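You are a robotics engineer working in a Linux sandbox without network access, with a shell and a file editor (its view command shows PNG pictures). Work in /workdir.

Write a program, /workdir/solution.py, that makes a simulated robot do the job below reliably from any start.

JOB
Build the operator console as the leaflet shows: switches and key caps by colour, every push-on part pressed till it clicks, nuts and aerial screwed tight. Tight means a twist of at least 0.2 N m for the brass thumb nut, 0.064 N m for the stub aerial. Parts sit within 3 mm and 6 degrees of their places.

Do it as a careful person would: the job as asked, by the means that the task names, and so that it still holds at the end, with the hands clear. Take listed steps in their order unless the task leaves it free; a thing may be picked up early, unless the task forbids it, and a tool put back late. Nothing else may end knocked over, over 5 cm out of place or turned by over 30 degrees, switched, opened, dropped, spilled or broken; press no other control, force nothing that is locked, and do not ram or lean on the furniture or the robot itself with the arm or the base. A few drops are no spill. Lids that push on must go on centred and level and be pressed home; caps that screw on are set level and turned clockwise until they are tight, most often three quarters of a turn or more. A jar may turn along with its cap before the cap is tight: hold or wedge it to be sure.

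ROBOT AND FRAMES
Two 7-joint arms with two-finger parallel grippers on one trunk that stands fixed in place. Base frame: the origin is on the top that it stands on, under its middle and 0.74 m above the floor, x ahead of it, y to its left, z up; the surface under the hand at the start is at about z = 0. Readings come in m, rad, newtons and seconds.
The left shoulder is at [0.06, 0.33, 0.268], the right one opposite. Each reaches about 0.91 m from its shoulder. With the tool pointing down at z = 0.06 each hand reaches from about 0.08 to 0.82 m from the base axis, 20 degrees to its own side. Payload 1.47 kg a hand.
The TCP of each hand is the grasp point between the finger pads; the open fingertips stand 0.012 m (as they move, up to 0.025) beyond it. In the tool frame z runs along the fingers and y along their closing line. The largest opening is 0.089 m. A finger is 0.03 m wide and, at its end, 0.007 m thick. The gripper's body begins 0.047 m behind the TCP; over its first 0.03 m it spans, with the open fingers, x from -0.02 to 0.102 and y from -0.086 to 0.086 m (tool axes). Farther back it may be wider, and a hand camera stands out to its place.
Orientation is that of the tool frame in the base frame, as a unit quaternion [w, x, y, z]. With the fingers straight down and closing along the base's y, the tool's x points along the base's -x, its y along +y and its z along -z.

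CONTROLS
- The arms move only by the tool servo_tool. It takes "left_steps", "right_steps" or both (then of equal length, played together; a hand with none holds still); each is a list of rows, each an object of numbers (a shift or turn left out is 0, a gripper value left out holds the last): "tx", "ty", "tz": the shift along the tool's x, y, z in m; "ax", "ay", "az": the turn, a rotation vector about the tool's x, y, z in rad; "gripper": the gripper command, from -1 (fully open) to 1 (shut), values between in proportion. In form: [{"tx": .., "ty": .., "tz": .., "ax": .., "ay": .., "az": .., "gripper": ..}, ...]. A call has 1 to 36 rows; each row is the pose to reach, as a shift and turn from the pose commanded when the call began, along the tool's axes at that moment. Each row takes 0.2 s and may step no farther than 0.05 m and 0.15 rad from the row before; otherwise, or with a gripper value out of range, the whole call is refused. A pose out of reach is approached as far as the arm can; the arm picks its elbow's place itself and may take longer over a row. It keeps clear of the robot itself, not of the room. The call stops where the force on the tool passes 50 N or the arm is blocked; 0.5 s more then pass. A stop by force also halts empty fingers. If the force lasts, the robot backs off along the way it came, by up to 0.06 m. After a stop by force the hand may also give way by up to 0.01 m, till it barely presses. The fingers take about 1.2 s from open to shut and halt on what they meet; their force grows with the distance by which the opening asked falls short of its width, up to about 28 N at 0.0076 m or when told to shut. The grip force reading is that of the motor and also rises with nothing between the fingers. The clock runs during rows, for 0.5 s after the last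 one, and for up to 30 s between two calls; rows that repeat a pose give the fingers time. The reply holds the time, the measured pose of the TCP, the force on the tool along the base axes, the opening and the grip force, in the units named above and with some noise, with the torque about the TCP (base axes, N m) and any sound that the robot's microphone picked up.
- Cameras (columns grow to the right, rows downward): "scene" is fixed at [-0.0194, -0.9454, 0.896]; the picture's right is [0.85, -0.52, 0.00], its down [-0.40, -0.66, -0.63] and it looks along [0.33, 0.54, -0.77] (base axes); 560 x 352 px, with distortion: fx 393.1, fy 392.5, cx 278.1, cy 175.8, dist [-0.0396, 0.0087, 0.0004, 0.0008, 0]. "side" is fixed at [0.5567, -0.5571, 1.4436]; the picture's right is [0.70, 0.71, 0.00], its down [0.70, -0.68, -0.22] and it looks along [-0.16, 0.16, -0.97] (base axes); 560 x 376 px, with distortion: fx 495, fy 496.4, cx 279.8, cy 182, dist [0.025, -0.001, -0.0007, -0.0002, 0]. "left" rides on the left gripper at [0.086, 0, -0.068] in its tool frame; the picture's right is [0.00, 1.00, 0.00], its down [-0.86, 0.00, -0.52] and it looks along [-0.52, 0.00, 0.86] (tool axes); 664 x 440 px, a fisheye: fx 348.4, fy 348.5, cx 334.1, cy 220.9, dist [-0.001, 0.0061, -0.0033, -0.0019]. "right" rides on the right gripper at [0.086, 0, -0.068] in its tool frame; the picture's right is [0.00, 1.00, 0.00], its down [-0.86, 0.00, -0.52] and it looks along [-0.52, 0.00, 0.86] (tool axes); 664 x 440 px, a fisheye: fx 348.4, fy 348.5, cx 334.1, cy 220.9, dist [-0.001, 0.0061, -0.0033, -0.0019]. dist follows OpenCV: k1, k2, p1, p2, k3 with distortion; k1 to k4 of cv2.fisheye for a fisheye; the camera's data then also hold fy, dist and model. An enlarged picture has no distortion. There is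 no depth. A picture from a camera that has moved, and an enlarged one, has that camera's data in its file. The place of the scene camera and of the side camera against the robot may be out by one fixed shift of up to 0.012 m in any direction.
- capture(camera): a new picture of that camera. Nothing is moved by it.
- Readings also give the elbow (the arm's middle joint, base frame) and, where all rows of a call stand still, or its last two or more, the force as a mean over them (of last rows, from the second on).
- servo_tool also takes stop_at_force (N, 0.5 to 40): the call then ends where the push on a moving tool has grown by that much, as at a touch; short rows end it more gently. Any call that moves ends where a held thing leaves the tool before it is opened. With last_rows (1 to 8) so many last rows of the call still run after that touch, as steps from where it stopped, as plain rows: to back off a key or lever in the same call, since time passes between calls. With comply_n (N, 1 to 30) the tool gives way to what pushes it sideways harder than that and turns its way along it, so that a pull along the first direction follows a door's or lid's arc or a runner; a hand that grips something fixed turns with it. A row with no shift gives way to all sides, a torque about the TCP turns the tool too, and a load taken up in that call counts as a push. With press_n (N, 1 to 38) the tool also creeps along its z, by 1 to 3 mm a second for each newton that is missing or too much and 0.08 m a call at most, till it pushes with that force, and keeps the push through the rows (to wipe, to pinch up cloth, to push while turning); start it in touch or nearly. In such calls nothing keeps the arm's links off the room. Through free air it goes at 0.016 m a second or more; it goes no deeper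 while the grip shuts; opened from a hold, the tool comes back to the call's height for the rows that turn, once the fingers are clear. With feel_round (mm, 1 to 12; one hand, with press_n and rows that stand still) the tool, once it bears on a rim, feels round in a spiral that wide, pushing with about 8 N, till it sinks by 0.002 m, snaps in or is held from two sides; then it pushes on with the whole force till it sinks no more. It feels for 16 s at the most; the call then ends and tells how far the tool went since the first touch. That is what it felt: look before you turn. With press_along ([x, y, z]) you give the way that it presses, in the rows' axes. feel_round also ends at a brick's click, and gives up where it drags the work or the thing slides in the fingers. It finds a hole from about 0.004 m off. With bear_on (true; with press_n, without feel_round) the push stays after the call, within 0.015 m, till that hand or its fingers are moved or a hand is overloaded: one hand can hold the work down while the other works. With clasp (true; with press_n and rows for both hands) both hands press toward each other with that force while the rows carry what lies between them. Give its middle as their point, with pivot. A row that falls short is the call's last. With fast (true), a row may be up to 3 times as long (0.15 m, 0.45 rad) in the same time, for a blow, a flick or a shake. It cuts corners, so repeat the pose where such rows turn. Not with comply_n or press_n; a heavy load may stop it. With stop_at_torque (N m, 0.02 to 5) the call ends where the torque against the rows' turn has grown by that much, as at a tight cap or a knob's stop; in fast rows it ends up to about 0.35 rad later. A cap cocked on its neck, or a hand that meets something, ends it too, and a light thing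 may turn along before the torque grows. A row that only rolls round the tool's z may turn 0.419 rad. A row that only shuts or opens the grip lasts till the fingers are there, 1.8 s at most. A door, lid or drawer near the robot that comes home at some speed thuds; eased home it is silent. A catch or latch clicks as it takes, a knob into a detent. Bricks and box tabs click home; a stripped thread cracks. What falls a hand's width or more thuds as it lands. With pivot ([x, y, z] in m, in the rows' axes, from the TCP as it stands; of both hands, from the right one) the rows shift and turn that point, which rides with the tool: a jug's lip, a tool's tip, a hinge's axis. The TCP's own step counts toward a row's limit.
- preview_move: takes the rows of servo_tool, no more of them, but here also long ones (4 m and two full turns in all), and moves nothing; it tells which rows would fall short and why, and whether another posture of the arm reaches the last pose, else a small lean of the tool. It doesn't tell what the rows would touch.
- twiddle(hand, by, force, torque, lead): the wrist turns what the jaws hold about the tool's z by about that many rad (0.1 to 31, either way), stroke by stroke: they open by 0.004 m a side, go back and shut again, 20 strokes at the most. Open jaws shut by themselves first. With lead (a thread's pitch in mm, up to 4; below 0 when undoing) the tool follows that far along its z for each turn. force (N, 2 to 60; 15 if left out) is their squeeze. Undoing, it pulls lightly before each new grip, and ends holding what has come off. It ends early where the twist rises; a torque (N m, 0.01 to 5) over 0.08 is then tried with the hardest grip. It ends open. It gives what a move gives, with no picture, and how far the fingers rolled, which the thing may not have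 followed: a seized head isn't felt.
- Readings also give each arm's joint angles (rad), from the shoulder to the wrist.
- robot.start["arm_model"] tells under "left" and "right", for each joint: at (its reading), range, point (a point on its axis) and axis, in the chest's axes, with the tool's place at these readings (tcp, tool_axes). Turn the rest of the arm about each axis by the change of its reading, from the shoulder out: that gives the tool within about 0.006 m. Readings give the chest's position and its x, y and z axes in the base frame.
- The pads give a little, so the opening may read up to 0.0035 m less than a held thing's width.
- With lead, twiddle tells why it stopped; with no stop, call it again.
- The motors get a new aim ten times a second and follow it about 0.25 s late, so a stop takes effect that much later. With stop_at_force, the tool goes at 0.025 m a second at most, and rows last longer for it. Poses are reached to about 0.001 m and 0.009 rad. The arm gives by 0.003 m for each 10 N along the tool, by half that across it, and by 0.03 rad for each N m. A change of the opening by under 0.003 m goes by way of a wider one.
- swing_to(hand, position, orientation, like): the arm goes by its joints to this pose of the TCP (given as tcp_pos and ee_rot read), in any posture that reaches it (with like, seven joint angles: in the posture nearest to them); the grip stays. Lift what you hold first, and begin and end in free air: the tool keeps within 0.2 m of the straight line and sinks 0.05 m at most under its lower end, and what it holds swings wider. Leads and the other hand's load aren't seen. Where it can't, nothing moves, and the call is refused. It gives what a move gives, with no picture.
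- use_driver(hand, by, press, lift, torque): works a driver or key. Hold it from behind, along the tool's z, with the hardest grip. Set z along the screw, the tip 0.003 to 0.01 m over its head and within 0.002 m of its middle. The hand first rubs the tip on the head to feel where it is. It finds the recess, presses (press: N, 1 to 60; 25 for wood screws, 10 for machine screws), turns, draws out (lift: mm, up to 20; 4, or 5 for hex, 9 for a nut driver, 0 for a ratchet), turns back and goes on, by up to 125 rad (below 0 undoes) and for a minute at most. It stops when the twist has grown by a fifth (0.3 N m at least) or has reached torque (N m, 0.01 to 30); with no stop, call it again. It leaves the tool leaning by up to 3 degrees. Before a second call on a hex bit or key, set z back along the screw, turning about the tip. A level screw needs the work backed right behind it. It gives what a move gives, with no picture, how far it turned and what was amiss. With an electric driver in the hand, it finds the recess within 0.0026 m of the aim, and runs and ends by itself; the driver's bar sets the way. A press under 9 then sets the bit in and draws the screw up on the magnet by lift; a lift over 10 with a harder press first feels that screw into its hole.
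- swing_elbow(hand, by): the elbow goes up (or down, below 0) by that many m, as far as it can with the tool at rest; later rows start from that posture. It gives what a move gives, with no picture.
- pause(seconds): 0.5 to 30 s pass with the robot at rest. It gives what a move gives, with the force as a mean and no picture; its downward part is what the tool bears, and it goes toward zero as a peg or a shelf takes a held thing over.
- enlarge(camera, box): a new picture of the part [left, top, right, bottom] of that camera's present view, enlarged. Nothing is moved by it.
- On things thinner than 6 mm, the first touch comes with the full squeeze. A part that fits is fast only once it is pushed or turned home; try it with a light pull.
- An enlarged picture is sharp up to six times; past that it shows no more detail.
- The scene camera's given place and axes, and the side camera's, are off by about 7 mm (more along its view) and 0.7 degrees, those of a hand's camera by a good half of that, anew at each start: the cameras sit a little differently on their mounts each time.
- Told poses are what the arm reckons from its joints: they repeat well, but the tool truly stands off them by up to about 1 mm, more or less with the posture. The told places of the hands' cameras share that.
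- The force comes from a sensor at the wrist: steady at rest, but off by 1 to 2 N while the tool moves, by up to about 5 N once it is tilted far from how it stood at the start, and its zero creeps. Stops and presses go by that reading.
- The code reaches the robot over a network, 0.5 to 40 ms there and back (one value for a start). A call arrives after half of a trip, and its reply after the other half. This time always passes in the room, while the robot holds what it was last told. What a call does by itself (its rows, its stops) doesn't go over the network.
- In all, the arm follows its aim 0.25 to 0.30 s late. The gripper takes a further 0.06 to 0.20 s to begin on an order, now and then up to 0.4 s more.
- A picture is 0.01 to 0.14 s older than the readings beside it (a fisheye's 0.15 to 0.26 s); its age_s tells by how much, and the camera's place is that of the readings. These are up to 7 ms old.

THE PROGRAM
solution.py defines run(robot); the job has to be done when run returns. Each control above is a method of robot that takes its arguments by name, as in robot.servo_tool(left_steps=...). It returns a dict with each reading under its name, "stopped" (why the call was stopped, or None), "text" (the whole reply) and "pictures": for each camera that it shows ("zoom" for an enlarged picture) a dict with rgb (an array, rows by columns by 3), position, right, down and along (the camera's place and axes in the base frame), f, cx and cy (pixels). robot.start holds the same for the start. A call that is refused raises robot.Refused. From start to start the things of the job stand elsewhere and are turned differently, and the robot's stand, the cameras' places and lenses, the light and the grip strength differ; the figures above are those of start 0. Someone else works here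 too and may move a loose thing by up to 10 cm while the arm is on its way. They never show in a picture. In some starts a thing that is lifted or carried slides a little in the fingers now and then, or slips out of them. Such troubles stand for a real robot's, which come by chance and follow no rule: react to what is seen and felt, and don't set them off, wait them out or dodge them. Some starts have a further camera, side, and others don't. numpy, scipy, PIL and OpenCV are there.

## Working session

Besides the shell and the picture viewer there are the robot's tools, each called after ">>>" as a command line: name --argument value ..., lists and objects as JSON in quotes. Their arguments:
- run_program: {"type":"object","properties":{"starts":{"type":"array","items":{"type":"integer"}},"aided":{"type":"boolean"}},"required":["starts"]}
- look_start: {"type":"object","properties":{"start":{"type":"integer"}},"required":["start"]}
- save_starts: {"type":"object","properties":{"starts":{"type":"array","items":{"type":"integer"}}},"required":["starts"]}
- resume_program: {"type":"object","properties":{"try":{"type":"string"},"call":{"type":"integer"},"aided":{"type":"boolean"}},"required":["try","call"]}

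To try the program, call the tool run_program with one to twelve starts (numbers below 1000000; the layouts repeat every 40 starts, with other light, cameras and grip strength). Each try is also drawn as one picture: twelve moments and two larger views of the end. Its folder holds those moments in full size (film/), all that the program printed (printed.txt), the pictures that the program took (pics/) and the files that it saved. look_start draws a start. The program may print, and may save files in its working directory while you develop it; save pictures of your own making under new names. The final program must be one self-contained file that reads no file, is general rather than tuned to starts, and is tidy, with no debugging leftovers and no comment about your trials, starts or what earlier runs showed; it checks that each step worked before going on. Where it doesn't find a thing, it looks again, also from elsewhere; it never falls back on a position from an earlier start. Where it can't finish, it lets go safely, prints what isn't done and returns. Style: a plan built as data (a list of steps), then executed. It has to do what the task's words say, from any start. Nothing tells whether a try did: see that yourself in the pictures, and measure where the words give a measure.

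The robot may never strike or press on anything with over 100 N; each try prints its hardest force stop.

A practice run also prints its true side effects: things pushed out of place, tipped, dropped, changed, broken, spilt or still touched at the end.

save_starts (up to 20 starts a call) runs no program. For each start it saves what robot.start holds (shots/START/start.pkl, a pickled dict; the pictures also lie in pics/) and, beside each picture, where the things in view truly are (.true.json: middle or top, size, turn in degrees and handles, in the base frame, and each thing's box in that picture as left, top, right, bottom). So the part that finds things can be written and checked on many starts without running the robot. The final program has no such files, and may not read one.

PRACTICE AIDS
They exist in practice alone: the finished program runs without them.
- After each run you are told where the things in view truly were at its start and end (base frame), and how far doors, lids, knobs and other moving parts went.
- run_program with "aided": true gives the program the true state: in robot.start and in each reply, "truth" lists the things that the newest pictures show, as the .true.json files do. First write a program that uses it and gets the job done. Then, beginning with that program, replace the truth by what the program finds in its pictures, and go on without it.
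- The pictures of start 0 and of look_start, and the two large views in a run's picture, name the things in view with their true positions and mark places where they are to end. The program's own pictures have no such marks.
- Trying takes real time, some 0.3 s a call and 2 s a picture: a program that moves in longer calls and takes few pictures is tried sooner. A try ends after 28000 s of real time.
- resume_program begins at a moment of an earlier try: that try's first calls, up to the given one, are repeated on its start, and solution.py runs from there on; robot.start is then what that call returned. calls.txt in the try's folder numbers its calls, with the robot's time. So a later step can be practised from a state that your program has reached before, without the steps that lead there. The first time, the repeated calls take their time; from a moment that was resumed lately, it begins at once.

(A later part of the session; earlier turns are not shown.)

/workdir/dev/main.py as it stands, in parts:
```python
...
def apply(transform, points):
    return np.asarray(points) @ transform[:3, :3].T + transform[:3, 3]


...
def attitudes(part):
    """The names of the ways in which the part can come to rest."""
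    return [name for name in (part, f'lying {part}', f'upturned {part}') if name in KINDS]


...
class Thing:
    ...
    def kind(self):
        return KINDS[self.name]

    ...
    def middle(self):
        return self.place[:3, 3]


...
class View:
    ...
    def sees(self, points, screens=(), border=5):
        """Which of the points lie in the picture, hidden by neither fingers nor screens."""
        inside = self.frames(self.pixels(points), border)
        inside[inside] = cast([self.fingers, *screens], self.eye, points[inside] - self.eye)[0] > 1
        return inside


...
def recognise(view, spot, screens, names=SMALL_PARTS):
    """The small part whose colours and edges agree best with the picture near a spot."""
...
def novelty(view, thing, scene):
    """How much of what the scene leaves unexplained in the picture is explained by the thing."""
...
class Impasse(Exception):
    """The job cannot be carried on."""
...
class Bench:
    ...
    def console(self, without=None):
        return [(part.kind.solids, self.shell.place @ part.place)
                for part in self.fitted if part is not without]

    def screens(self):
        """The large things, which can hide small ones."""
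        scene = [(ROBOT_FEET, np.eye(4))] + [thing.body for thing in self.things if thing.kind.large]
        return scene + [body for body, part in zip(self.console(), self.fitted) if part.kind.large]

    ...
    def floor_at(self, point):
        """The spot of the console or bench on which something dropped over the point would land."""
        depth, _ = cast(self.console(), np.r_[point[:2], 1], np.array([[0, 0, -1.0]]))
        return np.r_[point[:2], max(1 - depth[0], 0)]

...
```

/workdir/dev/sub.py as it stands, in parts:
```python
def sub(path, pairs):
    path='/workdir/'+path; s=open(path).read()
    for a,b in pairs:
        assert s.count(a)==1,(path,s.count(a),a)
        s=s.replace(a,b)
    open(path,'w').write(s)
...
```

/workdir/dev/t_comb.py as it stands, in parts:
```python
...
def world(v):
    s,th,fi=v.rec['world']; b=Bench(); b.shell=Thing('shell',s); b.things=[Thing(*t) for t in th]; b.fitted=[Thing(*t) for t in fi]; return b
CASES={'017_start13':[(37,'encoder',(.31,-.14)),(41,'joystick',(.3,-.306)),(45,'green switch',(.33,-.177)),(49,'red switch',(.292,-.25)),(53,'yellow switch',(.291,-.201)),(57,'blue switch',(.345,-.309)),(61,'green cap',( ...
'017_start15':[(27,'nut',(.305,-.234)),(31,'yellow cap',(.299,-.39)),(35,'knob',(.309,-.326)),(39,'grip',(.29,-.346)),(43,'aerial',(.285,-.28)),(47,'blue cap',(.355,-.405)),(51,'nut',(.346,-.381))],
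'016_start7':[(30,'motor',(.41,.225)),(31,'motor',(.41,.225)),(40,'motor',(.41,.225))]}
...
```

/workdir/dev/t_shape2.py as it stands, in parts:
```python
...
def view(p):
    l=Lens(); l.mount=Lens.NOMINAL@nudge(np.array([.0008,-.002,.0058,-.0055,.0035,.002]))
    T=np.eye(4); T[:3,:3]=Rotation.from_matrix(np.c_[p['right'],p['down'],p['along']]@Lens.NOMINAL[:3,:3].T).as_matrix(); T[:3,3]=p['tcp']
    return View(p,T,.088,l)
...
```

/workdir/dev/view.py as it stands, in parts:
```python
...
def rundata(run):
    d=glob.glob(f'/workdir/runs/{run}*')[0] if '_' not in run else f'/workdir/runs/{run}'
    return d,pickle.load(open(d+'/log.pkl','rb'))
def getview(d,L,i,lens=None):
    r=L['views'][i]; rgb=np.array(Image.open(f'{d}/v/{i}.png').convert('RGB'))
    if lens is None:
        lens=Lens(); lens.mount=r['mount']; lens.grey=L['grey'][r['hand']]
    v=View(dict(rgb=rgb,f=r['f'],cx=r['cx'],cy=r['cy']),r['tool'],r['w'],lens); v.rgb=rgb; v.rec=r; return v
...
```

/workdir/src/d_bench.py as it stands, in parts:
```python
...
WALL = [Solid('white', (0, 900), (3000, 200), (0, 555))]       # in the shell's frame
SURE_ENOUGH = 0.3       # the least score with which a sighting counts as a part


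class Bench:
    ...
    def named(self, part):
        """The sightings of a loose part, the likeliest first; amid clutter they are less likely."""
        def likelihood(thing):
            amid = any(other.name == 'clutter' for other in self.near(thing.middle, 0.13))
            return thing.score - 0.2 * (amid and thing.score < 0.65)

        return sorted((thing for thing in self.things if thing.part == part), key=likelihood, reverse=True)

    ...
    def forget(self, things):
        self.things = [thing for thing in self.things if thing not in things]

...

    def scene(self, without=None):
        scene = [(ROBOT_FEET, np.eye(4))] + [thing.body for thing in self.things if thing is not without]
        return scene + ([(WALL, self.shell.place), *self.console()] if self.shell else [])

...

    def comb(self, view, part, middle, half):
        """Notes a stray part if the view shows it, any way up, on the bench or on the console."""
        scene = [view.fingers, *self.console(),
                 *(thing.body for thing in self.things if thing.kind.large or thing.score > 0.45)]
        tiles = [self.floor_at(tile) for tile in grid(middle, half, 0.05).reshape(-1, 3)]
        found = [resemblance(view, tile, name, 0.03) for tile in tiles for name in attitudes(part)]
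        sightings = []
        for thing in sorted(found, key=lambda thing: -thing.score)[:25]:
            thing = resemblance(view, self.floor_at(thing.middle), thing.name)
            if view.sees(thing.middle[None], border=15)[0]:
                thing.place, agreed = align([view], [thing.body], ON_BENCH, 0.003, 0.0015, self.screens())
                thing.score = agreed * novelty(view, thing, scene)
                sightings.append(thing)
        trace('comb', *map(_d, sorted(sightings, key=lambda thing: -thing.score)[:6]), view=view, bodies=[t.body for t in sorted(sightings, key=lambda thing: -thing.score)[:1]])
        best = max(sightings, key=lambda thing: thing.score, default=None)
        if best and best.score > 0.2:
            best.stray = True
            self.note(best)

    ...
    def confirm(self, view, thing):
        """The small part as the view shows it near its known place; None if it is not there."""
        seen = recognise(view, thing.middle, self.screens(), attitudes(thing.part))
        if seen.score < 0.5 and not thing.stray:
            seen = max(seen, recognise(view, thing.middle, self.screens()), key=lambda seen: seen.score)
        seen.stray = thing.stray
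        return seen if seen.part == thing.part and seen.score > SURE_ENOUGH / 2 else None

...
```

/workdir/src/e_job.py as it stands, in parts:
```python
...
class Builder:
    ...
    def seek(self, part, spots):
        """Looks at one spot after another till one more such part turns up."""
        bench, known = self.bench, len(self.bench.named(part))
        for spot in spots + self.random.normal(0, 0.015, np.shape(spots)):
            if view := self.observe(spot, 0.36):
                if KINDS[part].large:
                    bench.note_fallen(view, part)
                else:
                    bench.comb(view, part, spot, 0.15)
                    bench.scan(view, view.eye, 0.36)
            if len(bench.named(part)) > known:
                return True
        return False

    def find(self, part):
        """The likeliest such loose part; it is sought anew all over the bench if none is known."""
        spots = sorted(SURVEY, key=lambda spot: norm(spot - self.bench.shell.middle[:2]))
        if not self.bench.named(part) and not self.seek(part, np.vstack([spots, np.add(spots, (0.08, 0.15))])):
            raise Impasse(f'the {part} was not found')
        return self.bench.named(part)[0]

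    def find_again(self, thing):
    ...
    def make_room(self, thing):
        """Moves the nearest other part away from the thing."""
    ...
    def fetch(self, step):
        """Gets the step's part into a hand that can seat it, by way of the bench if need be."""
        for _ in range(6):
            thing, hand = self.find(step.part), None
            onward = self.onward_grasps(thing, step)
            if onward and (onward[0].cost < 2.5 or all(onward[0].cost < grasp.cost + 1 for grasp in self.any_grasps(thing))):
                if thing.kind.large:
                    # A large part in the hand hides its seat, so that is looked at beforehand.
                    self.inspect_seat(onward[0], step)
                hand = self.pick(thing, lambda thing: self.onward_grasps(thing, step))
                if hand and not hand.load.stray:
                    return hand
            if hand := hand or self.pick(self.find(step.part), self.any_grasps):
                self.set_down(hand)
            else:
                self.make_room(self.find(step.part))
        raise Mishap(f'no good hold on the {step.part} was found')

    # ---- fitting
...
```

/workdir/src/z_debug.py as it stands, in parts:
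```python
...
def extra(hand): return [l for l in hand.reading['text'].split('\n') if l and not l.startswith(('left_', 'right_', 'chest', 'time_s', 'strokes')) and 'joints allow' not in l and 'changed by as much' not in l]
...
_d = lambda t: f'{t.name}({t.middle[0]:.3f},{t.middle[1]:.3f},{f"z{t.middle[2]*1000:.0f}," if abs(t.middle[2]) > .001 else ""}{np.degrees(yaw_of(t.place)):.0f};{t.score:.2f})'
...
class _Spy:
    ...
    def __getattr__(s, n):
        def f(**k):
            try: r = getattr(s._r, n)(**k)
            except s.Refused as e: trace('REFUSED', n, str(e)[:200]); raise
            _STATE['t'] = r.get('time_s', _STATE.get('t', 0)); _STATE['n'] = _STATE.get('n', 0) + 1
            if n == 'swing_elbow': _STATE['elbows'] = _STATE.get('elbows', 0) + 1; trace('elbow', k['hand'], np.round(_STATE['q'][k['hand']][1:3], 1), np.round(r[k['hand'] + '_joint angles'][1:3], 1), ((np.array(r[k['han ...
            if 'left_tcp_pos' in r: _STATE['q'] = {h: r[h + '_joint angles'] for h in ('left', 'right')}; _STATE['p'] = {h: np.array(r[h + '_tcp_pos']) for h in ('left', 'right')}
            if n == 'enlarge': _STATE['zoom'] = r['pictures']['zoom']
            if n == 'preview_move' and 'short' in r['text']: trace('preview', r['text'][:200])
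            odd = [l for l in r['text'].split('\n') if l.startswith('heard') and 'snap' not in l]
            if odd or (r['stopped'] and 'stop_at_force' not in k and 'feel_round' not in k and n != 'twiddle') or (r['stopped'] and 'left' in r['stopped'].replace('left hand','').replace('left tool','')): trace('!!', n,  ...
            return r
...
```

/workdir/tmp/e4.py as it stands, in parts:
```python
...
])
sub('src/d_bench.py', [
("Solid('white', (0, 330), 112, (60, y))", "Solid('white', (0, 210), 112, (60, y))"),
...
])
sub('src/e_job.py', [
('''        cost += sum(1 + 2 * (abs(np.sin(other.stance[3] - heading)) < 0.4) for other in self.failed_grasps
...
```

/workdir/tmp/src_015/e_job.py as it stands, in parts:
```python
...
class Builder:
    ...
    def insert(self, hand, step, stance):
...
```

```bash
cd /workdir; cat src/b_vision.py; cat tmp/z_exp_017.py
```

```text
# ------------------------------------------------------------------------------ vision

# How far the pose of a thing that stands on the bench may be off: x, y, z and three turns.
ON_BENCH = [0.01, 0.01, 1e-5, 1e-5, 1e-5, 0.15]
ASKEW = [0.01, 0.01, 0.02, 0.15, 0.15, 0.15]


def fingertip_reach(opening):
    """How far the fingertips stand beyond the TCP; the fingers swing on 55 mm links."""
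    return np.sqrt(0.055 ** 2 - ((opening - 0.018) / 2) ** 2) - 0.030


def finger_solids(opening):
    tip, half = fingertip_reach(opening) / MM, opening / MM / 2
    return [Solid('black', (tip - back, tip - front), (31, thick), (0, side * (half + thick / 2)))
            for side in (1, -1) for front, back, thick in ((0, 14, 7.5), (14, 45, 16))]


class View:
    """An enlarged picture of a hand camera, with the camera's place corrected by its mount."""

    def __init__(self, picture, tool, opening, lens):
        self.image = cv2.GaussianBlur(picture['rgb'].astype(np.float32), (0, 0), 0.8)
        self.focal, self.centre = picture['f'], np.array([picture['cx'], picture['cy']])
        self.lens, self.tool = lens, tool
        self.fingers = finger_solids(opening), tool

    @property
    def camera(self):
        return self.tool @ self.lens.mount

    @property
    def eye(self):
        return self.camera[:3, 3]

    def pixels(self, points):
        local = apply(inv(self.camera), points)
        return local[..., :2] / np.maximum(local[..., 2:], 1e-3) * self.focal + self.centre

    def rays(self, pixels):
        return np.c_[(pixels - self.centre) / self.focal, np.ones(len(pixels))] @ self.camera[:3, :3].T

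    def colours(self, pixels):
        pixels = pixels.astype(np.float32)
        return cv2.remap(self.image, pixels[..., 0], pixels[..., 1], cv2.INTER_LINEAR,
                         borderMode=cv2.BORDER_REPLICATE) / self.lens.grey

    def frames(self, pixels, border=5):
        return ((pixels > border) & (pixels < np.array(self.image.shape[1::-1]) - border)).all(1)

    def sees(self, points, screens=(), border=5):
        """Which of the points lie in the picture, hidden by neither fingers nor screens."""
        inside = self.frames(self.pixels(points), border)
        inside[inside] = cast([self.fingers, *screens], self.eye, points[inside] - self.eye)[0] > 1
        return inside


class Lens:
    """What is known of a hand camera: its place on the tool and how it sees the bench's grey."""
    TILT = np.radians(31.15)
    NOMINAL = np.array([[0, -np.cos(TILT), -np.sin(TILT), 0.0866], [1, 0, 0, 0],
                        [0, -np.sin(TILT), np.cos(TILT), -0.0684], [0, 0, 0, 1]])

    def __init__(self):
        self.mount = self.NOMINAL
        self.grey = np.full(3, 100.0)


def features(colours):
    """Lightness and two hue channels; a change of light mostly just shifts the first."""
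    red, green, blue = np.moveaxis(np.asarray(colours), -1, 0)
    total = red + green + blue + 0.4
    return np.stack([np.log(total), 3 * (red - green) / total, 3 * (green - blue) / total],
                    -1).astype(np.float32)


def grid(middle, half, pitch, height=0.0):
    """A level square of points about a middle."""
    offsets = np.arange(-round(half / pitch), round(half / pitch) + 1) * pitch
    x, y = np.meshgrid(middle[0] + offsets, middle[1] + offsets, indexing='ij')
    return np.stack([x, y, 0 * x + height], -1)


def render(scene, eye, points, rim):
    """The features that a scene shows on a grid of points, and a mask that ends a rim past it."""
    rays, pitch = points.reshape(-1, 3) - eye, norm(points[0, 1] - points[0, 0])
    depth, colours = cast(scene, eye, rays)
    heights = np.maximum(eye[2] + rays[:, 2] * depth, 0).reshape(points.shape[:2])
    sunk = np.maximum(cv2.GaussianBlur(heights, (0, 0), 0.005 / pitch) - heights, 0)
    shadow = 1 - 0.45 * np.tanh(sunk / 0.004)
    picture = cv2.GaussianBlur(colours.reshape(points.shape) * shadow[..., None], (0, 0), 0.7)
    away = cv2.distanceTransform((heights == 0).astype(np.uint8), cv2.DIST_L2, 3) * pitch
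    return features(picture), (away <= rim).astype(np.float32)


def likeness(seen, pattern, mask):
    """How well the pattern agrees with what is seen, for each shift: 1 is perfect."""
    def gather(image, kernel):
        return cv2.matchTemplate(image, kernel, cv2.TM_CCORR)

    count, weight = mask.sum(), mask[..., None]
    pattern = (pattern - (pattern * weight).sum((0, 1)) / count) * weight
    spread = gather((seen ** 2).sum(-1), mask)
    spread -= sum(gather(channel, mask) ** 2 for channel in cv2.split(seen)) / count
    return 2 * gather(seen, pattern) / (spread + (pattern ** 2).sum())


def resemblance(view, spot, name, slack=0.0):
    """The pose near a spot in which a small part best explains the picture."""
    kind, pitch, height = KINDS[name], 0.00125, spot[2] + 0.015
    half = kind.widths.max() / 2
    slack = round(max(slack, half + 0.005) / pitch)
    points = grid(spot, half + 0.02, pitch, height)
    wider = grid(spot, (len(points) // 2 + slack) * pitch, pitch, height)
    seen, best = features(view.colours(view.pixels(wider))), Thing(name, pose(*spot), 0)
    for yaw in np.arange(0, 2 * np.pi / kind.turns - 0.01, np.pi / 10) if kind.turns else [0]:
        scores = likeness(seen, *render([(kind.solids, pose(*spot, yaw))], view.eye, points, 0.007))
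        if scores.max() > best.score:
            shift = (np.array(np.unravel_index(scores.argmax(), scores.shape)) - slack) * pitch
            best = Thing(name, pose(*shift) @ pose(*spot, yaw), float(scores.max()))
        if scores.max() < 0.25 and kind.turns > 1:
            break
    return best


def recognise(view, spot, screens, names=SMALL_PARTS):
    """The small part whose colours and edges agree best with the picture near a spot."""
    found = sorted((resemblance(view, spot, name) for name in names), key=lambda t: -t.score)
    for rank, thing in enumerate(found):
        agreed = 0
        if rank < 3 and thing.score > max(0.27, found[0].score - 0.2):
            thing.place, agreed = align([view], [thing.body], ON_BENCH, 0.003, 0.0015, screens)
        thing.score *= agreed * (0.9 if thing.kind.tipped else 1)
    return max(found, key=lambda thing: thing.score)


def novelty(view, thing, scene):
    """How much of what the scene leaves unexplained in the picture is explained by the thing."""
    points = grid(thing.middle, 0.045, 0.00125, thing.middle[2] + 0.015)
    seen, mask = features(view.colours(view.pixels(points))), render([thing.body], view.eye, points, 0.007)[1]
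    without, along = (max(likeness(seen, render(bodies, view.eye, points, 0)[0], mask).item(), 0)
                      for bodies in (scene, [*scene, thing.body]))
    return (along - without) / (1 - without)


def striking_spots(view, middle, half):
    """Places just over the bench that are more coloured, lighter or far darker than their surroundings."""
    points = grid(middle, half, 0.002, 0.015)
    colours = view.colours(view.pixels(points))
    around = cv2.medianBlur(np.clip(colours * 100, 0, 255).astype(np.uint8), 45) / 100
    change = features(colours) - features(around)
    vivid = norm(change[..., 1:], axis=-1) + 1.5 * np.maximum(change[..., 0], 0)
    dark = 2 * np.maximum(-change[..., 0] - 0.55, 0)
    contrast = cv2.GaussianBlur(np.minimum(vivid + dark, 1), (0, 0), 3)
    return points[(contrast > 0.12) & (contrast == cv2.dilate(contrast, np.ones((13, 13))))]


def mosaic(views, middle, half, pitch, height):
    """The bench from straight above, each place taken from the view that was nearest over it."""
    points = grid(middle, half, pitch, height)
    colours, nearest = np.ones(points.shape, np.float32), np.full(points.shape[:2], np.inf)
    for view in views:
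        away = norm(points - view.eye, axis=-1)
        use = view.sees(points.reshape(-1, 3)).reshape(away.shape) & (away < nearest)
        colours[use], nearest[use] = view.colours(view.pixels(points))[use], away[use]
    return points, cv2.GaussianBlur(features(colours), (0, 0), 1.0)


def guesses(name, points, seen, yaws, allowed, stress):
    """The likeliest distinct poses of a large thing in a mosaic, with the channels stressed."""
    pitch = norm(points[0, 1] - points[0, 0])
    half = norm(KINDS[name].solids[0].walls[0][0]) + 0.025
    cells = grid((0, 0), half, pitch / 2)
    pattern, mask = render([(KINDS[name].solids, np.eye(4))], np.array([0, 0, 9.0]), cells, 0.02)
    radius, found = len(mask) // 4, []
    pattern = cv2.GaussianBlur(pattern, (0, 0), 2.5) * np.float32(stress)
    seen = np.pad(seen, [(radius, radius)] * 2 + [(0, 0)], mode='edge') * np.float32(stress)
    for yaw in yaws:
        turn = cv2.getRotationMatrix2D((len(mask) // 2,) * 2, np.degrees(yaw), 0.5)
        turn[:, 2] += radius - len(mask) // 2
        turned = (cv2.warpAffine(image, turn, (2 * radius + 1,) * 2) for image in (pattern, mask))
        scores = likeness(seen, *turned) * allowed
        spot = points.reshape(-1, 3)[scores.argmax()]
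        found.append(Thing(name, pose(*spot, yaw), float(scores.max())))
    distinct = []
    for thing in sorted(found, key=lambda thing: -thing.score):
        steps = [step_of(inv(other.place) @ thing.place) for other in distinct]
        if all(norm(step[:2]) > 0.04 or abs(step[5]) > 0.4 for step in steps):
            distinct.append(thing)
    return distinct[:4]


def leaflet_pose(views, guess):
    """The pose near the guess in which the leaflet's face has paper inside its outline and none outside."""
    up = np.array([0, 0.503, 0.864])
    rim = [([x, -0.097, 0], up) for x in np.linspace(-0.2, 0.2, 12)]
    rim += [([side * 0.211, -0.097, 0] + up * height, np.array([-side, 0, 0]))
            for side in (1, -1) for height in np.linspace(0.015, 0.15, 6)]
    probes = np.array([[point + side * depth * inward for point, inward in rim for depth in (0.003, 0.009, 0.027)]
                       for side in (1, -1)])
    papers = [cv2.morphologyEx(np.clip((view.image / view.lens.grey).mean(-1), 1.1, 1.6), cv2.MORPH_CLOSE,
                               np.ones((21, 21))) for view in views]
    for pitch, across in ((0.016, 0.016), (0.004, 0.012), (0.0015, 0.002)):
        places = np.array([guess @ pose(x * across, y * pitch, 0, turn * 3 * pitch)
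                           for x in range(-9, 10) for y in range(-6, 7) for turn in range(-4, 5)])
        points = np.einsum('pij,skj->spki', places[:, :3, :3], probes) + places[:, None, :3, 3]
        scores = np.zeros(len(places))
        for view, paper in zip(views, papers):
            pixels = view.pixels(points).reshape(-1, 2)
            shown = view.frames(pixels).reshape(points.shape[:3]).all(0)
            columns, rows = np.clip(pixels, 0, np.array(paper.shape[::-1]) - 1).astype(int).T
            scores += (np.subtract(*paper[rows, columns].reshape(points.shape[:3])) * shown).mean(1)
        guess = places[scores.argmax()]
    return guess


def expected_edges(view, bodies, others, gap):
    """Visible edge points of the bodies, with their pixels, normals and steps in colour."""
    points, directions = [], []
    for solids, place in bodies:
        for solid in solids:
            local, ways = solid.outline(apply(inv(place), view.eye), gap)
            points.append(apply(place, local))
            directions.append(ways @ place[:3, :3].T)
    points, directions = np.vstack(points), np.vstack(directions)
    pixels, depth = view.pixels(points), apply(inv(view.camera), points)[:, 2]
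    along = (view.pixels(points + 1e-4 * directions) - pixels) * (depth / view.focal / 1e-4)[:, None]
    keep = view.frames(pixels) & (norm(along, axis=1) > 0.25)
    points, pixels, depth, along = points[keep], pixels[keep], depth[keep], along[keep]
    normals = along[:, ::-1] * [-1, 1] / norm(along, axis=1)[:, None]
    aside = normals * (0.00025 * view.focal / depth)[:, None]
    sides = np.vstack([pixels - aside, pixels + aside])
    met, colours = cast([*bodies, *others, view.fingers], view.eye, view.rays(sides))
    colours[np.isinf(met)] = 0.75
    steps = np.subtract(*np.split(stress_hue(colours), 2)[::-1])
    keep = (np.abs(np.minimum(*np.split(met, 2)) - depth) < 0.004) & (norm(steps, axis=1) > 0.17)
    return points[keep], pixels[keep], normals[keep], steps[keep]


def stress_hue(colours):
    return colours - 0.6 * colours.mean(-1, keepdims=True)


def find_edges(view, pixels, normals, steps, reach):
    """How far along its normal each edge truly lies (in pixels), and whether it was seen."""
    offsets = np.arange(-np.ceil(reach) - 2, np.ceil(reach) + 3)
    lines = pixels[:, None] + offsets[:, None] * normals[:, None]
    along = normals[:, None, ::-1] * [1.5, -1.5]
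    profile = stress_hue(sum(view.colours(lines + side * along) for side in (-1, 0, 1)) / 3)
    slope = np.einsum('nkc,nc->nk', profile[:, 2:] - profile[:, :-2], steps)
    slope /= 2 * (steps ** 2).sum(1)[:, None]
    before, middle, after = slope[:, :-2], slope[:, 1:-1], slope[:, 2:]
    peaks = middle * (middle >= before) * (middle > after) * (middle > 0.04)
    best = (peaks * np.exp(-0.5 * (offsets[2:-2] / reach) ** 2)).argmax(1)
    at = np.arange(len(best)), best
    between = (before - after)[at] / np.minimum(2 * (before + after - 2 * middle)[at], -1e-9)
    return offsets[2:-2][best] + np.clip(between, -0.5, 0.5), peaks[at] > 0


def align(views, bodies, spread, reach, gap, others=(), mount_spread=None):
    """Fits the bodies, as one rigid whole, to the edges in the views.

    The spreads tell how far the first body's pose (and the camera's mount, which is then
    corrected too) may be off. Returns its pose and the share of edges that agree.
    """
    anchor, agreed = bodies[0][1], 0.0
    bodies = [(solids, inv(anchor) @ place) for solids, place in bodies]
    prior = np.r_[spread, np.full(6, 1e-7) if mount_spread is None else mount_spread] ** -2.0
    total = np.zeros(12)
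    for span in np.geomspace(reach, 0.0006, 5):
        placed, rows = [(solids, anchor @ place) for solids, place in bodies], []
        for view in views:
            points, pixels, normals, steps = expected_edges(view, placed, others, gap)
            if len(points) == 0:
                continue
            seen = apply(inv(view.camera), points)
            scale = view.focal / seen[:, 2]
            window = max(1.5, span * np.median(scale))
            offsets, found = find_edges(view, pixels, normals, steps, window)
            pull = np.c_[normals, -(normals * seen[:, :2]).sum(1) / seen[:, 2]] * scale[:, None]
            drag = pull @ view.camera[:3, :3].T @ anchor[:3, :3]
            rows.append(np.c_[drag, np.cross(apply(inv(anchor), points), drag), -pull,
                              -np.cross(seen, pull), offsets, found, 0 * offsets + window,
                              min(1, 100 / len(points)) / (1 + (0.0002 * scale) ** 2)])
        if not rows:
            return anchor, 0.0
        rates, (offsets, found, window, trust) = np.vstack(rows)[:, :12], np.vstack(rows)[:, 12:].T
        change = np.zeros(12)
        for narrowing in np.arange(1.5, 6):
            error = (offsets - rates @ change) / np.maximum(0.6, window / narrowing)
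            weights = trust * found / (1 + error ** 2) ** 2
            change = np.linalg.solve(rates.T @ (rates * weights[:, None]) + np.diag(prior),
                                     rates.T @ (weights * offsets) - prior * total)
        total += change
        anchor = anchor @ nudge(change[:6])
        if mount_spread is not None:
            views[0].lens.mount = views[0].lens.mount @ nudge(change[6:])
        agreed = np.mean(found * (np.abs(offsets - rates @ change) < np.maximum(1.5, 0.8 * window)))
    return anchor, agreed




def _which(robot):
    table = {0: (0.4616, -0.0343, 0.2186), 3: (0.5196, 0.0174, 0.3022), 4: (0.3909, -0.0304, 0.2755), 12: (0.3903, -0.0326, 0.3055), 13: (0.3905, -0.0332, 0.3239), 15: (0.4621, -0.0249, 0.2744)}
    return min(table, key=lambda k: norm(np.subtract(table[k], robot.start['left_tcp_pos'])))

def _tip_back(B, thing):
    """tips it one quarter further from upright"""
    nxt = f'lying {thing.part}' if thing.name == thing.part else f'upturned {thing.part}'
    def choices(t):
        k = copy(t.kind); k.tipped = nxt; k.tips = k.size[2] / 2 - 0.003
        if t.name == t.part:
            k.tips = min(k.tips, 0.009) if 'switch' in t.name or t.name in ('encoder', 'joystick') else k.tips
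            k.widths = np.array([k.widths[0]] * 2)
        old = KINDS[t.name]; KINDS[t.name] = k; place = t.place
        try:
            out = []
            for h in B.hands:
                if t.name != t.part: t.place = place @ pose(0, 0, 0, np.pi)
                out += list(B.tipping_grasps(h, t)); t.place = place
        finally: KINDS[t.name] = old
        for g in out:
            if t.name == t.part: g.load.place = g.load.place @ pose(0, 0, 0, np.pi)
        return sorted(out, key=lambda g: g.cost)
    hand = B.pick(thing, choices)
    if not hand:
        hand = B.pick(B.find(thing.part), B.any_grasps); B.set_down(hand)
        hand = B.pick(B.bench.things[-1], choices)
    B.set_down(hand)
    return B.bench.things[-1]

def _study(B, t):
    v = B.observe(t.middle, 0.2); B.bench.forget([t])
    found = []
    for n in attitudes(t.part):
        s = resemblance(v, t.middle, n, 0.05); s = recognise(v, s.middle, B.bench.screens(), [n]); found.append(s)
    best = max(found, key=lambda s: s.score); best.stray = True
    trace('study', t.name, '->', *map(_d, found), view=v, bodies=[best.body]); B.bench.things.append(best)
    v = B.observe(t.middle[:2] + B.random.normal(0, .06, 2), 0.36); trace('far', _d(best), view=v)
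    return best

def _tips(B, parts):
    for part in parts:
        try:
            t = _study(B, _tip_back(B, B.find(part)))
            if t.name.startswith('lying') and KINDS[part].size[2] < 0.025: t = _study(B, _tip_back(B, t))
            step = next(s for s in PLAN if s.part == part)
            for _ in range(3):
                if not t.kind.tipped: break
                hand = B.pick(t, lambda x: B.onward_grasps(x, step)) or B.pick(t, B.any_grasps)
                B.set_down(hand); t = _study(B, B.bench.things[-1])
            trace('RESULT', part, t.name)
        except Exception as e:
            trace('EXC', part, _tb.format_exc()[-400:])
            for h in B.hands:
                if h.load: B.set_down(h)

def _drops(B, first, parts):
    for name in first: B.carry_out(next(s for s in PLAN if s.part == name))
    spots = [(-80, -30), (75, -35), (-20, -5), (30, -45), (-35, -50), (95, 10), (35, 10), (-90, 20), (0, 55)]
    for part, spot in zip(parts, spots):
        try:
            hand = B.pick(B.find(part), B.any_grasps); at = apply(B.bench.shell.place, np.r_[spot, 0] * MM)
            for turn in (1, -1, 2, -2, 0):
                st = np.r_[at[:2], B.bench.floor_at(at)[2] + 0.075, hand.bearing(at) + np.pi + turn, B.random.choice([0, 0.5, 0.9])]
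                st[:2] -= apply(tool_at(st) @ hand.load.place, [0, 0, 0.01])[:2] - at[:2]
                if B.gaps(hand, st, load=hand.load)[0] > 0.004 and B.go(hand, st): break
            hand.let_go(0.02); trace('dropped', part, at, 'pitch', float(st[4]))
            for d in (0.36, 0.22):
                v = B.observe(at[:2] + B.random.normal(0, .03, 2), d); trace('drop', part, view=v)
        except Exception as e: trace('EXC', part, _tb.format_exc()[-400:])

def _run(robot):
    k = _which(robot); B = Builder(robot); B.survey()
    if k == 0: _tips(B, ['motor', 'red cap', 'aerial', 'joystick'])
    if k == 3: _tips(B, ['nut', 'blue switch', 'knob', 'encoder'])
    if k == 12: _tips(B, ['battery', 'grip', 'yellow cap', 'green switch'])
    if k == 4: _drops(B, [], ['motor', 'battery', 'motor', 'aerial', 'grip', 'nut', 'green cap'])
    if k == 13: _drops(B, ['board'], ['encoder', 'joystick', 'green switch', 'red switch', 'yellow switch', 'blue switch', 'green cap'])
    if k == 15: _drops(B, ['plate'], ['nut', 'yellow cap', 'knob', 'grip', 'aerial', 'blue cap', 'nut'])
    B.withdraw()
```

```bash
cd /workdir; cat dev/t_comb.py; cat dev/load.py; cat dev/t_att2.py; cat dev/f.sh dev/lg.sh; cat dev/view.py
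```

```text
from view import *
import time
main.trace=lambda *a,**k: OUT.append(a[1:])
main._d=lambda t: f'{t.name}({t.middle[0]:.3f},{t.middle[1]:.3f},z{t.middle[2]*1000:.0f},{np.degrees(yaw_of(t.place)):.0f};{t.score:.2f})'
def world(v):
    s,th,fi=v.rec['world']; b=Bench(); b.shell=Thing('shell',s); b.things=[Thing(*t) for t in th]; b.fitted=[Thing(*t) for t in fi]; return b
CASES={'017_start13':[(37,'encoder',(.31,-.14)),(41,'joystick',(.3,-.306)),(45,'green switch',(.33,-.177)),(49,'red switch',(.292,-.25)),(53,'yellow switch',(.291,-.201)),(57,'blue switch',(.345,-.309)),(61,'green cap',(.354,-.242))],
'017_start15':[(27,'nut',(.305,-.234)),(31,'yellow cap',(.299,-.39)),(35,'knob',(.309,-.326)),(39,'grip',(.29,-.346)),(43,'aerial',(.285,-.28)),(47,'blue cap',(.355,-.405)),(51,'nut',(.346,-.381))],
'016_start7':[(30,'motor',(.41,.225)),(31,'motor',(.41,.225)),(40,'motor',(.41,.225))]}
if os.path.exists('cases.py'): exec(open('cases.py').read())
if __name__=='__main__':
  ims=[]
  for r in sys.argv[1:]:
    d,L=rundata(r); extra=[]
    for i,part,xy in CASES[r]:
        v=getview(d,L,i)
        if 'world' in v.rec: b=world(v)
        else: s,b=snap(L,1); b.forget(b.named('motor'))
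        b.things+=extra; OUT=[]; t=time.time(); n=len(b.named(part)); b.comb(v,part,v.rec['point'],0.15)
        new=[x for x in b.named(part) if x.stray and x not in extra]
        print(r,i,'OK ' if new and norm(new[0].middle[:2]-xy)<.012 else 'BAD',*OUT[0][:4],f'{time.time()-t:.1f}s',flush=True)
        if new and r!='016_start7': extra+=new
        if new:
            im=draw(v,[[new[0].body]],v.rgb.shape[0]*2,0.001); c=v.pixels(new[0].middle+[0,0,.01])*2; ims.append(im.crop((c[0]-130,c[1]-130,c[0]+130,c[1]+130)))
  sheet(ims,f'/workdir/tmp/comb{len(sys.argv)}.png',cols=6)
import sys,pickle,glob,types,os
sys.path.insert(0,'/workdir/dev')
import numpy as np, faulthandler; faulthandler.enable()
np.set_printoptions(precision=4,suppress=True,linewidth=160)
src=''.join(open(f).read() for f in sorted(glob.glob('/workdir/src/[a-y]_*.py')))
open('/workdir/dev/main.py','w').write(src)
from main import *
import main
from truth import truth
def oldviews(run):
    L=pickle.load(open(f'/workdir/runs/{run}/log.pkl','rb')); lens={'left':Lens(),'right':Lens()}; V=[]
    for p in L:
        T=np.eye(4); T[:3,:3]=Rotation.from_matrix(np.c_[p['right'],p['down'],p['along']]@Lens.NOMINAL[:3,:3].T).as_matrix(); T[:3,3]=p['tcp']
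        v=View(p,T,p['w'],lens[p['hand']]); v.rgb=p['rgb']; v.tag=p['tag']; V.append(v)
    for l in lens.values():
        vs=[v for v in V if v.lens is l][:2]
        if vs: l.grey=np.percentile(np.vstack([v.image[:500:4,::4].reshape(-1,3) for v in vs]),45,0)
    return V
TN={'battery pack':'battery','circuit board':'board','face plate':'plate','rumble motor':'motor','brass thumb nut':'nut','joystick module':'joystick','joystick grip':'grip','encoder module':'encoder','speed knob':'knob'}
def tr(s): return [(TN.get(t['name'],t['name'].replace(' key','')),np.array(t['centre']),np.radians(t['yaw'])) for t in truth(s)]
RUNS=[os.path.basename(r) for r in sorted(glob.glob('/workdir/runs/01[01]_start*'))]
import pickle,collections,numpy as np
np.set_printoptions(precision=2,suppress=True,linewidth=200)
rows=pickle.load(open('../tmp/a.pkl','rb'))+pickle.load(open('../tmp/b.pkl','rb'))
S=collections.defaultdict(list)
for n,r,i,s in rows:
    if n.split()[0] in('lying','upturned') or max(s[1:])>s[0]-.02: print(n,r,i,np.array(s))
    if n.split()[0] not in('lying','upturned'): S[n.split()[-1]].append(s)
for k,v in S.items():
    v=np.array(v); print(k,len(v),'up',np.percentile(v[:,0],[0,50]),'others-up max',(v[:,1:]-v[:,:1]).max(0),'median',np.median(v[:,1:]-v[:,:1],0))
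f () 
{ 
    grep -v "] elbow" runs/018_start$1/log.txt | awk -v a=$2 -v b=$3 '{t=$1; gsub(/\[/,"",t); split(t,x,"/"); if (x[1]+0>=a && x[1]+0<=b) print}' | sed -e 's/ q \[.*//; s/^\[\([0-9]*\)\/[0-9]*\] /\1 /; s/, /,/g; s/mrad//g; s/ gf [^ ]*//' | cut -c1-${4:-150}
}
#!/bin/bash
# lg.sh run [grep -v pattern] [width]
grep -v "${2:-] deck\|] guide\|survey\|] over}" /workdir/runs/$1/log.txt | sed -e 's/ q \[.*//; s/^\[\([0-9]*\)\/[0-9]*\] \(=====\)/\2 t\1/; s/^\[[0-9]*\/[0-9]*\] //; s/, /,/g; s/mrad//g; s/ gf [^ ]*//' | cut -c1-${3:-170} | awk '/^=====/{printf "\n%s ", $0; next}{printf "| %s ", $0}END{print ""}'
# usage: view.py run ids...  -> tmp/view.png
from load import *
from PIL import Image, ImageDraw
def rundata(run):
    d=glob.glob(f'/workdir/runs/{run}*')[0] if '_' not in run else f'/workdir/runs/{run}'
    return d,pickle.load(open(d+'/log.pkl','rb'))
def getview(d,L,i,lens=None):
    r=L['views'][i]; rgb=np.array(Image.open(f'{d}/v/{i}.png').convert('RGB'))
    if lens is None:
        lens=Lens(); lens.mount=r['mount']; lens.grey=L['grey'][r['hand']]
    v=View(dict(rgb=rgb,f=r['f'],cx=r['cx'],cy=r['cy']),r['tool'],r['w'],lens); v.rgb=rgb; v.rec=r; return v
def solids(ds):
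    o=[]
    for dd in ds:
        s=Solid.__new__(Solid); s.__dict__.update(dd); o.append(s)
    return o
def draw(v,groups,size=760,gap=0.001):
    im=Image.fromarray(v.rgb); k=size/max(im.size); im=im.resize((int(im.size[0]*k),int(im.size[1]*k)),Image.LANCZOS); dr=ImageDraw.Draw(im)
    for g,c in zip(groups,['magenta','cyan','lime','red']*3):
        try: pts,px,_,_=expected_edges(v,g,[],gap)
        except Exception as e: continue
        for x,y in (px+.5)*k-.5: dr.point([(x,y),(x+1,y)],fill=c)
    dr.text((4,4),f"{v.rec['i']} {v.rec['tag']}",fill='yellow'); return im
def sheet(ims,name='/workdir/tmp/view.png',cols=2):
    cols=min(cols,len(ims)); w=max(i.size[0] for i in ims); h=max(i.size[1] for i in ims)
    S=Image.new('RGB',(w*cols,h*((len(ims)+cols-1)//cols)))
    for k,i in enumerate(ims): S.paste(i,(w*(k%cols),h*(k//cols)))
    S.save(name)
def snap(L,k):
    s=pickle.loads(L['snaps'][k]); b=Bench(); b.shell=Thing('shell',s['shell']); b.things=[Thing(*t) for t in s['things']]; b.fitted=[Thing(*t) for t in s['fitted']]; return s,b
if __name__=='__main__':
    d,L=rundata(sys.argv[1]); ids=[int(a) for a in sys.argv[2:]]; n=len(ids); cols=1 if n==1 else 2 if n<=4 else 3 if n<=9 else 4; size=[1000,760,520,400][cols-1]
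    ims=[]
    for i in ids:
        v=getview(d,L,i); G=[[(solids(so),p) for so,p in b] for b in v.rec['bodies']]
        if os.environ.get('RAW'): G=[]
        ims.append(draw(v,G,size,0.002))
    sheet(ims,cols=cols)
class FakeRobot:
    start={f'{n}_{k}':v for n in('left','right') for k,v in dict(tcp_pos=[.3,0,.3],ee_rot=[0,0,1,0],gripper_width=.088).items()}
    def capture(s,camera): return dict(pictures={camera:None})
def builder(L,k):
    s,b=snap(L,k); B=Builder(FakeRobot()); B.bench=b
    for h,(m,g) in zip(B.hands,s['lens']): h.lens.mount=m; h.lens.grey=g; h.aim=tool_at(h.rest)
    return s,B
def culprit(bench,stance,spheres,without=None):
    T=tool_at(stance); C=apply(T,spheres[:,:3]); best=(9,)
    names=['feet']+[t.name for t in bench.things if t is not without]+['wall','shell']+[t.name for t in bench.fitted]
    for n,(so,pl) in zip(names,bench.scene(without)):
        for j,s in enumerate(so):
            g=s.distance(apply(inv(pl),C))-spheres[:,3]; i=g.argmin()
            if g[i]<best[0]: best=(round(g[i]*1000,1),n,j,(spheres[i]*1000).round().tolist()) if g[i]*1000<best[0] else best
            if g[i]*1000<best[0]: best=(round(g[i]*1000,1),n,j,(spheres[i]*1000).round().tolist())
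    return best
```

```bash
cd /workdir/dev; cat > t_conf.py <<'E'
from t_comb import *
import t_comb
main.trace=lambda *a,**k: None
rng=np.random.default_rng(0)
for r in sys.argv[1:]:
    d,L=rundata(r); extra=[]
    for i,part,xy in CASES[r]:
        v=getview(d,L,i+1); b=world(v); b.things+=extra
        scene=[v.fingers,*b.console(),*(t.body for t in b.things if t.kind.large or t.score>.45)]
        s=recognise(v,b.floor_at(np.array(xy)),b.screens(),attitudes(part))
        out=[]
        for p in ('aerial','grip','joystick','motor','encoder','green switch'):
            best=(0,0,'')
            for _ in range(4):
                q=apply(b.shell.place,[rng.uniform(-.14,.14),rng.choice([-.08,.08,0,-.04]),0])
                if norm(q[:2]-xy)<.04 or any(norm(q[:2]-t.middle[:2])<.04 for t in extra) or not v.sees(q[None],border=60)[0]: continue
                f=recognise(v,b.floor_at(q),b.screens(),attitudes(p))
                if f.score>best[0]: best=(f.score,novelty(v,f,scene),f.name)
            if best[0]>.1: out.append(f'{best[2]} {best[0]:.2f}/{best[1]:.2f}')
        print(r,i+1,main._d(s),f'nov {novelty(v,s,scene):.2f}','| false:',*out,flush=True); extra.append(s)
E
(OMP_NUM_THREADS=1 timeout 400 python3 t_conf.py 017_start13 > ../tmp/c1.txt 2>&1 &  OMP_NUM_THREADS=1 timeout 400 python3 t_conf.py 017_start15 > ../tmp/c2.txt 2>&1; wait); cat ../tmp/c1.txt ../tmp/c2.txt
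```

```text
017_start13 38 encoder(0.310,-0.139,z13,0;0.46) nov 0.87 | false: lying aerial 0.44/0.39 lying joystick 0.22/0.16
017_start13 42 joystick(0.301,-0.306,z13,57;0.13) nov 0.45 | false: lying aerial 0.38/-0.01 lying green switch 0.21/-0.08
017_start13 46 lying green switch(0.329,-0.177,z13,-90;0.38) nov 0.80 | false: lying encoder 0.16/-0.20 lying green switch 0.30/-0.22
017_start13 50 red switch(0.290,-0.244,z13,-10;0.53) nov 0.89 | false: lying aerial 0.57/0.08 grip 0.46/-0.01
017_start13 54 lying yellow switch(0.292,-0.201,z13,91;0.32) nov 0.86 | false:
017_start13 58 blue switch(0.345,-0.309,z13,68;0.54) nov 0.80 | false: lying grip 0.13/-0.43
017_start13 62 green cap(0.355,-0.241,z9,-0;0.38) nov 0.75 | false: lying joystick 0.10/0.19
017_start15 28 nut(0.305,-0.234,z34,-0;0.62) nov 0.88 | false:
017_start15 32 yellow cap(0.300,-0.389,z34,0;0.67) nov 0.84 | false: lying aerial 0.23/0.01 lying encoder 0.16/0.15
017_start15 36 lying knob(0.328,-0.325,z34,-90;0.00) nov 0.05 | false: lying aerial 0.22/0.54 lying grip 0.17/0.50 lying encoder 0.12/0.00
017_start15 40 grip(0.290,-0.346,z34,-0;0.69) nov 0.85 | false:
017_start15 44 aerial(0.284,-0.281,z34,-0;0.73) nov 0.88 | false: lying aerial 0.16/-0.40
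017_start15 48 blue cap(0.355,-0.404,z34,0;0.65) nov 0.95 | false: lying joystick 0.12/0.13
017_start15 52 upturned nut(0.346,-0.380,z34,0;0.43) nov 0.75 | false: lying joystick 0.32/0.45
```

```bash
cd /workdir; cat > tmp/e1.py <<'E'
import sys; sys.path.insert(0,'dev')
from sub import *
sub('src/d_bench.py',[
('''    def comb(self, view, part, middle, half):
        """Notes a stray part if the view shows it, any way up, on the bench or on the console."""
        scene = [view.fingers, *self.console(),
                 *(thing.body for thing in self.things if thing.kind.large or thing.score > 0.45)]
''','''    def comb(self, view, part, middle, half):
        """Notes a stray part if the view shows it, any way up, on the bench or on the console."""
'''),
('agreed * novelty(view, thing, scene)','agreed * novelty(view, thing, self.backdrop())'),
('''    def scene(self, without=None):''','''    def backdrop(self):
        """All that is known well enough to be expected in a picture."""
        return self.console() + [thing.body for thing in self.things if thing.kind.large or thing.score > QUITE_SURE]

    def scene(self, without=None):'''),
('''        seen.stray = thing.stray
        return''','''        if thing.stray and seen.score * novelty(view, seen, self.backdrop()) < 0.1:
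            return None
        seen.stray = thing.stray
        return'''),
('''SURE_ENOUGH = 0.3       # the least score with which a sighting counts as a part
''','''SURE_ENOUGH = 0.3       # the least score with which a sighting counts as a part
QUITE_SURE = 0.45
'''),
])
sub('src/b_vision.py',[
('for bodies in (scene, [*scene, thing.body]))','for bodies in ([view.fingers, *scene], [view.fingers, *scene, thing.body]))'),
])
sub('src/e_job.py',[
('''        """Looks at one spot after another till one more such part turns up."""
        bench, known = self.bench, len(self.bench.named(part))
        for spot''','''        """Looks at one spot after another till one more such part has surely turned up."""
        def count():
            return sum(thing.score > QUITE_SURE for thing in bench.named(part))

        bench = self.bench
        known = count()
        for spot'''),
('''            if len(bench.named(part)) > known:
                return True
        return False
''','''            if count() > known:
                break
'''),
('''        if not self.bench.named(part) and not self.seek(part, np.vstack([spots, np.add(spots, (0.08, 0.15))])):
            raise Impasse(f'the {part} was not found')
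        return self.bench.named(part)[0]
''','''        for shift in ((0, 0), (0.08, 0.15)):
            if not self.bench.named(part):
                self.seek(part, np.add(spots, shift))
        if not self.bench.named(part):
            raise Impasse(f'the {part} was not found')
        return self.bench.named(part)[0]
'''),
('''                self.make_room(self.find(step.part))
        raise Mishap''','''                self.make_room(self.find(step.part))
        self.bench.forget([thing for thing in self.bench.named(step.part) if thing.score < QUITE_SURE])
        raise Mishap'''),
])
sub('src/z_debug.py',[
('''            try: r = getattr(s._r, n)(**k)''','''            if _STATE.get('n', 0) > 1900 and not _STATE.get('cap'): _STATE['cap'] = 1; raise Impasse('call cap')
            try: r = getattr(s._r, n)(**k)'''),
])
E
python3 tmp/e1.py; grep -n "def note_fallen" -A9 src/d_bench.py; dev/build.sh; cat dev/mock.py | head -80; cat dev/hook1.py
```

```text
98:    def note_fallen(self, view, name):
99-        """Notes a large part if the view shows it, be it flat on the bench or askew on something."""
100-        flat = self.find_large(name, [view])
101-        found = [flat, *(self.find_large(name, [view], None, height, ASKEW) for height in (0.01, 0.035))]
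102-        trace('fallen', *[_d(t) + str(step_of(t.place)[2:5].round(3)) for t in found if t], view=view, bodies=[t.body for t in found if t])
103-        if best := max(filter(None, found), key=lambda thing: thing.score + 0.15 * (thing is flat), default=None):
104-            best.stray = best is not flat
105-            self.things.append(best)
106-
107-    def note_leaflet(self, views):
built 1821
# offline stand-in for the robot: python3 mock.py RUN  (layout taken from that run's first snapshot)
import sys,os,pickle,glob,time
import numpy as np, cv2
os.makedirs('/workdir/tmp/mock',exist_ok=True); os.chdir('/workdir/tmp/mock')
np.set_printoptions(precision=4,suppress=True,linewidth=160)
exec(compile(open('/workdir/solution.py').read(),'/workdir/solution.py','exec'))
rng=np.random.default_rng(1); COLOURS['paper']=(2.9,2.85,2.7); KINDS['leaflet'].solids[0].colour='paper'
class Mock:
    class Refused(Exception): pass
    def __init__(s,run):
        L=pickle.load(open(f'/workdir/runs/{run}/log.pkl','rb')); S=pickle.loads(L['snaps'][0])
        s.shell=pose(*S['shell'][:2,3],0,yaw_of(S['shell'])); s.things=[]
        for n,p,sc,*_ in sorted(S['things'],key=lambda t:-t[2]):
            if n!='clutter' and sum(t.name==n for t in s.things)<(2 if n in('motor','nut') else 1): s.things.append(Thing(n,pose(*p[:2,3],0,yaw_of(p))))
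        s.T={'left':tool_at([.46,0.1,.25,0+np.pi,0]),'right':tool_at([.35,-.44,.35,np.pi,0])}; s.w={'left':.0887,'right':.0887}
        s.held={}; s.t=0; s.turned=0; s.start=s.reply(); s.hook=lambda *a:None; s.done=[]
    def reply(s,text='',stopped=None,**k):
        r=dict(text=text+(f'\nstopped: {stopped}' if stopped else ''),stopped=stopped,time_s=s.t,**k)
        for h,T in s.T.items():
            r.update({f'{h}_tcp_pos':T[:3,3].copy(),f'{h}_ee_rot':np.roll(Rotation.from_matrix(T[:3,:3]).as_quat(),1),f'{h}_gripper_width':s.w[h],f'{h}_ft_force':np.zeros(3),f'{h}_ft_torque':np.zeros(3),f'{h}_grasp_force':0,f'{h}_joint angles':np.zeros(7)})
        return r
    def capture(s,camera): return s.reply(pictures={camera:dict(f=348.,cx=332.,cy=220.,rgb=np.zeros((440,664,3)))})
    def pause(s,seconds): s.t+=seconds; return s.reply()
    def preview_move(s,**k): return s.reply('ok')
    def swing_to(s,hand,position,orientation,like=None):
        T=pose(*position); T[:3,:3]=Rotation.from_quat(np.roll(orientation,-1)).as_matrix(); s.T[hand]=T; s.t+=2; return s.reply()
    def enlarge(s,camera,box):
        m=(np.array(box[:2])+box[2:])/2-(332,220); a=norm(m)/348; half=(box[2]-box[0])/2/348; n=500
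        cam=s.T[camera]@Lens.NOMINAL; nom=cam.copy()
        d=np.r_[np.sin(a)*m/(norm(m)+1e-9),np.cos(a)]; f=n/2/np.tan(half)*np.cos(a)**-1.5; c=n/2-f*d[:2]/d[2]
        scene=[(KINDS['shell'].solids,s.shell)]+[t.body for t in s.things]+[(finger_solids(s.w[camera]),s.T[camera])]
        return s.reply(pictures=dict(zoom=dict(rgb=paint2(scene,cam,f,c,n),f=f,cx=c[0],cy=c[1],right=nom[:3,0],down=nom[:3,1],along=nom[:3,2])))
    def floor(s,t):
        for st in PLAN:
            p=s.shell@st.place
            if st.part==t.name and norm(p[:2,3]-t.middle[:2])<.012 and st not in s.done:
                ok=norm(p[:2,3]-t.middle[:2])<.0009
                return (p[2,3]+(st.travel-.001 if st.fixing=='screw' else 0) if ok else st.entry*MM),(st if ok else None)
        return 0,None
    def low(s,t): return min(apply(t.place,so.outline(np.array([9.,0,0]),.002)[0])[:,2].min() for so in t.kind.solids)
    def servo_tool(s,left_steps=None,right_steps=None,stop_at_force=None,press_n=None,feel_round=None,**k):
        h='left' if left_steps else 'right'; rows=left_steps or right_steps; T0=s.T[h].copy(); text='';stopped=None; prev=np.zeros(6); s.t+=.5
        assert len(rows)<=36
        for r in rows:
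            v=np.array([r.get(a,0) for a in('tx','ty','tz','ax','ay','az')]); d=step_of(inv(nudge(prev))@nudge(v)); prev=v; s.t+=.2
            assert norm(d[:3])<=.05 and norm(d[3:])<=.15,d
            T=T0@nudge(v)
            if press_n: T=pose(0,0,-.02)@T
            if h in s.held:
                t,rel=s.held[h]; t.place=T@rel
                if feel_round:
                    for st in PLAN:
                        e=(s.shell@st.place)[:2,3]-t.middle[:2]
                        if st.part==t.name and norm(e)<.003: T=pose(*e)@T; t.place=T@rel; T0=pose(*e)@T0
                z,st=s.floor(t); lo=s.low(t)
                if lo<z-1e-4:
                    T=pose(0,0,z-lo)@T; t.place=T@rel
                    if st and st.fixing=='click' and press_n: text='heard: snap'
                    if not press_n:
                        stopped='force'; s.T[h]=T
                        if not stop_at_force and lo<z-.004: print('MOCK: rammed',t.name,lo,z)
                        break
            s.T[h]=T
            if 'gripper' in r: s.jaws(h,(1-r['gripper'])/2*.0887)
        s.hook(s,h)
        return s.reply(text,stopped)
    def land(s,t):
        c=apply(t.place,[0,0,t.kind.size[2]/2]); a=t.place[:3,2]; th=np.arccos(np.clip(a[2],-1,1)); crit=np.arctan(t.kind.size[0]/t.kind.size[2])
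        scene=[(KINDS['shell'].solids,s.shell)]+[(KINDS[st.part].solids,s.shell@st.place) for st in s.done]
        z=max(0,1-cast(scene,np.r_[c[:2],1],np.array([[0,0,-1.]]))[0][0]); y=t.place[:3,1]; yaw=np.arctan2(-y[0],y[1])
        if th<crit or t.kind.large: t.place=pose(*c[:2],z,yaw)
        elif th>np.pi-crit: t.place=pose(*c[:2],z,yaw)@KINDS['upturned '+t.name].solids[0].frame
        else: t.place=pose(*c[:2],z,np.arctan2(-a[1],-a[0]))@KINDS['lying '+t.name].solids[0].frame
    def drop(s,h,turn,shift):
        t,rel=s.held.pop(h); s.w[h]=0; t.place=pose(*shift)@t.place@nudge(np.array([0,0,0,0,turn,0.])); s.land(t); print('MOCK: dropped',t.name,t.middle,t.place[:3,2].round(1))
    def swing_elbow(s,hand,by): return s.reply()
    def jaws(s,h,w):
        s.t+=.6; T=s.T[h]
        if h in s.held:
            if w>s.w[h]:
plan={'motor':(0,1.57,(-.03,.02)),'battery':(0,3.14,(0,0)),'encoder':(2,1.57,(-.01,.0)),'red switch':(0,1.57,(0,0)),'nut':(2,3.14,(0.0,-.03)),'red cap':(2,3.14,(.02,0)),'aerial':(0,1.57,(0,0)),'grip':(2,1.57,(0,-.02)),'board':(2,0,(0.01,0.01))}
cnt={}
def hook(s,h):
    if h in s.held and (n:=s.held[h][0].name) in plan and s.held[h][0].middle[2]>.03:
        cnt[n]=cnt.get(n,-1)+1
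        if cnt[n]==plan[n][0]: s.drop(h,*plan.pop(n)[1:])
M.hook=hook
```

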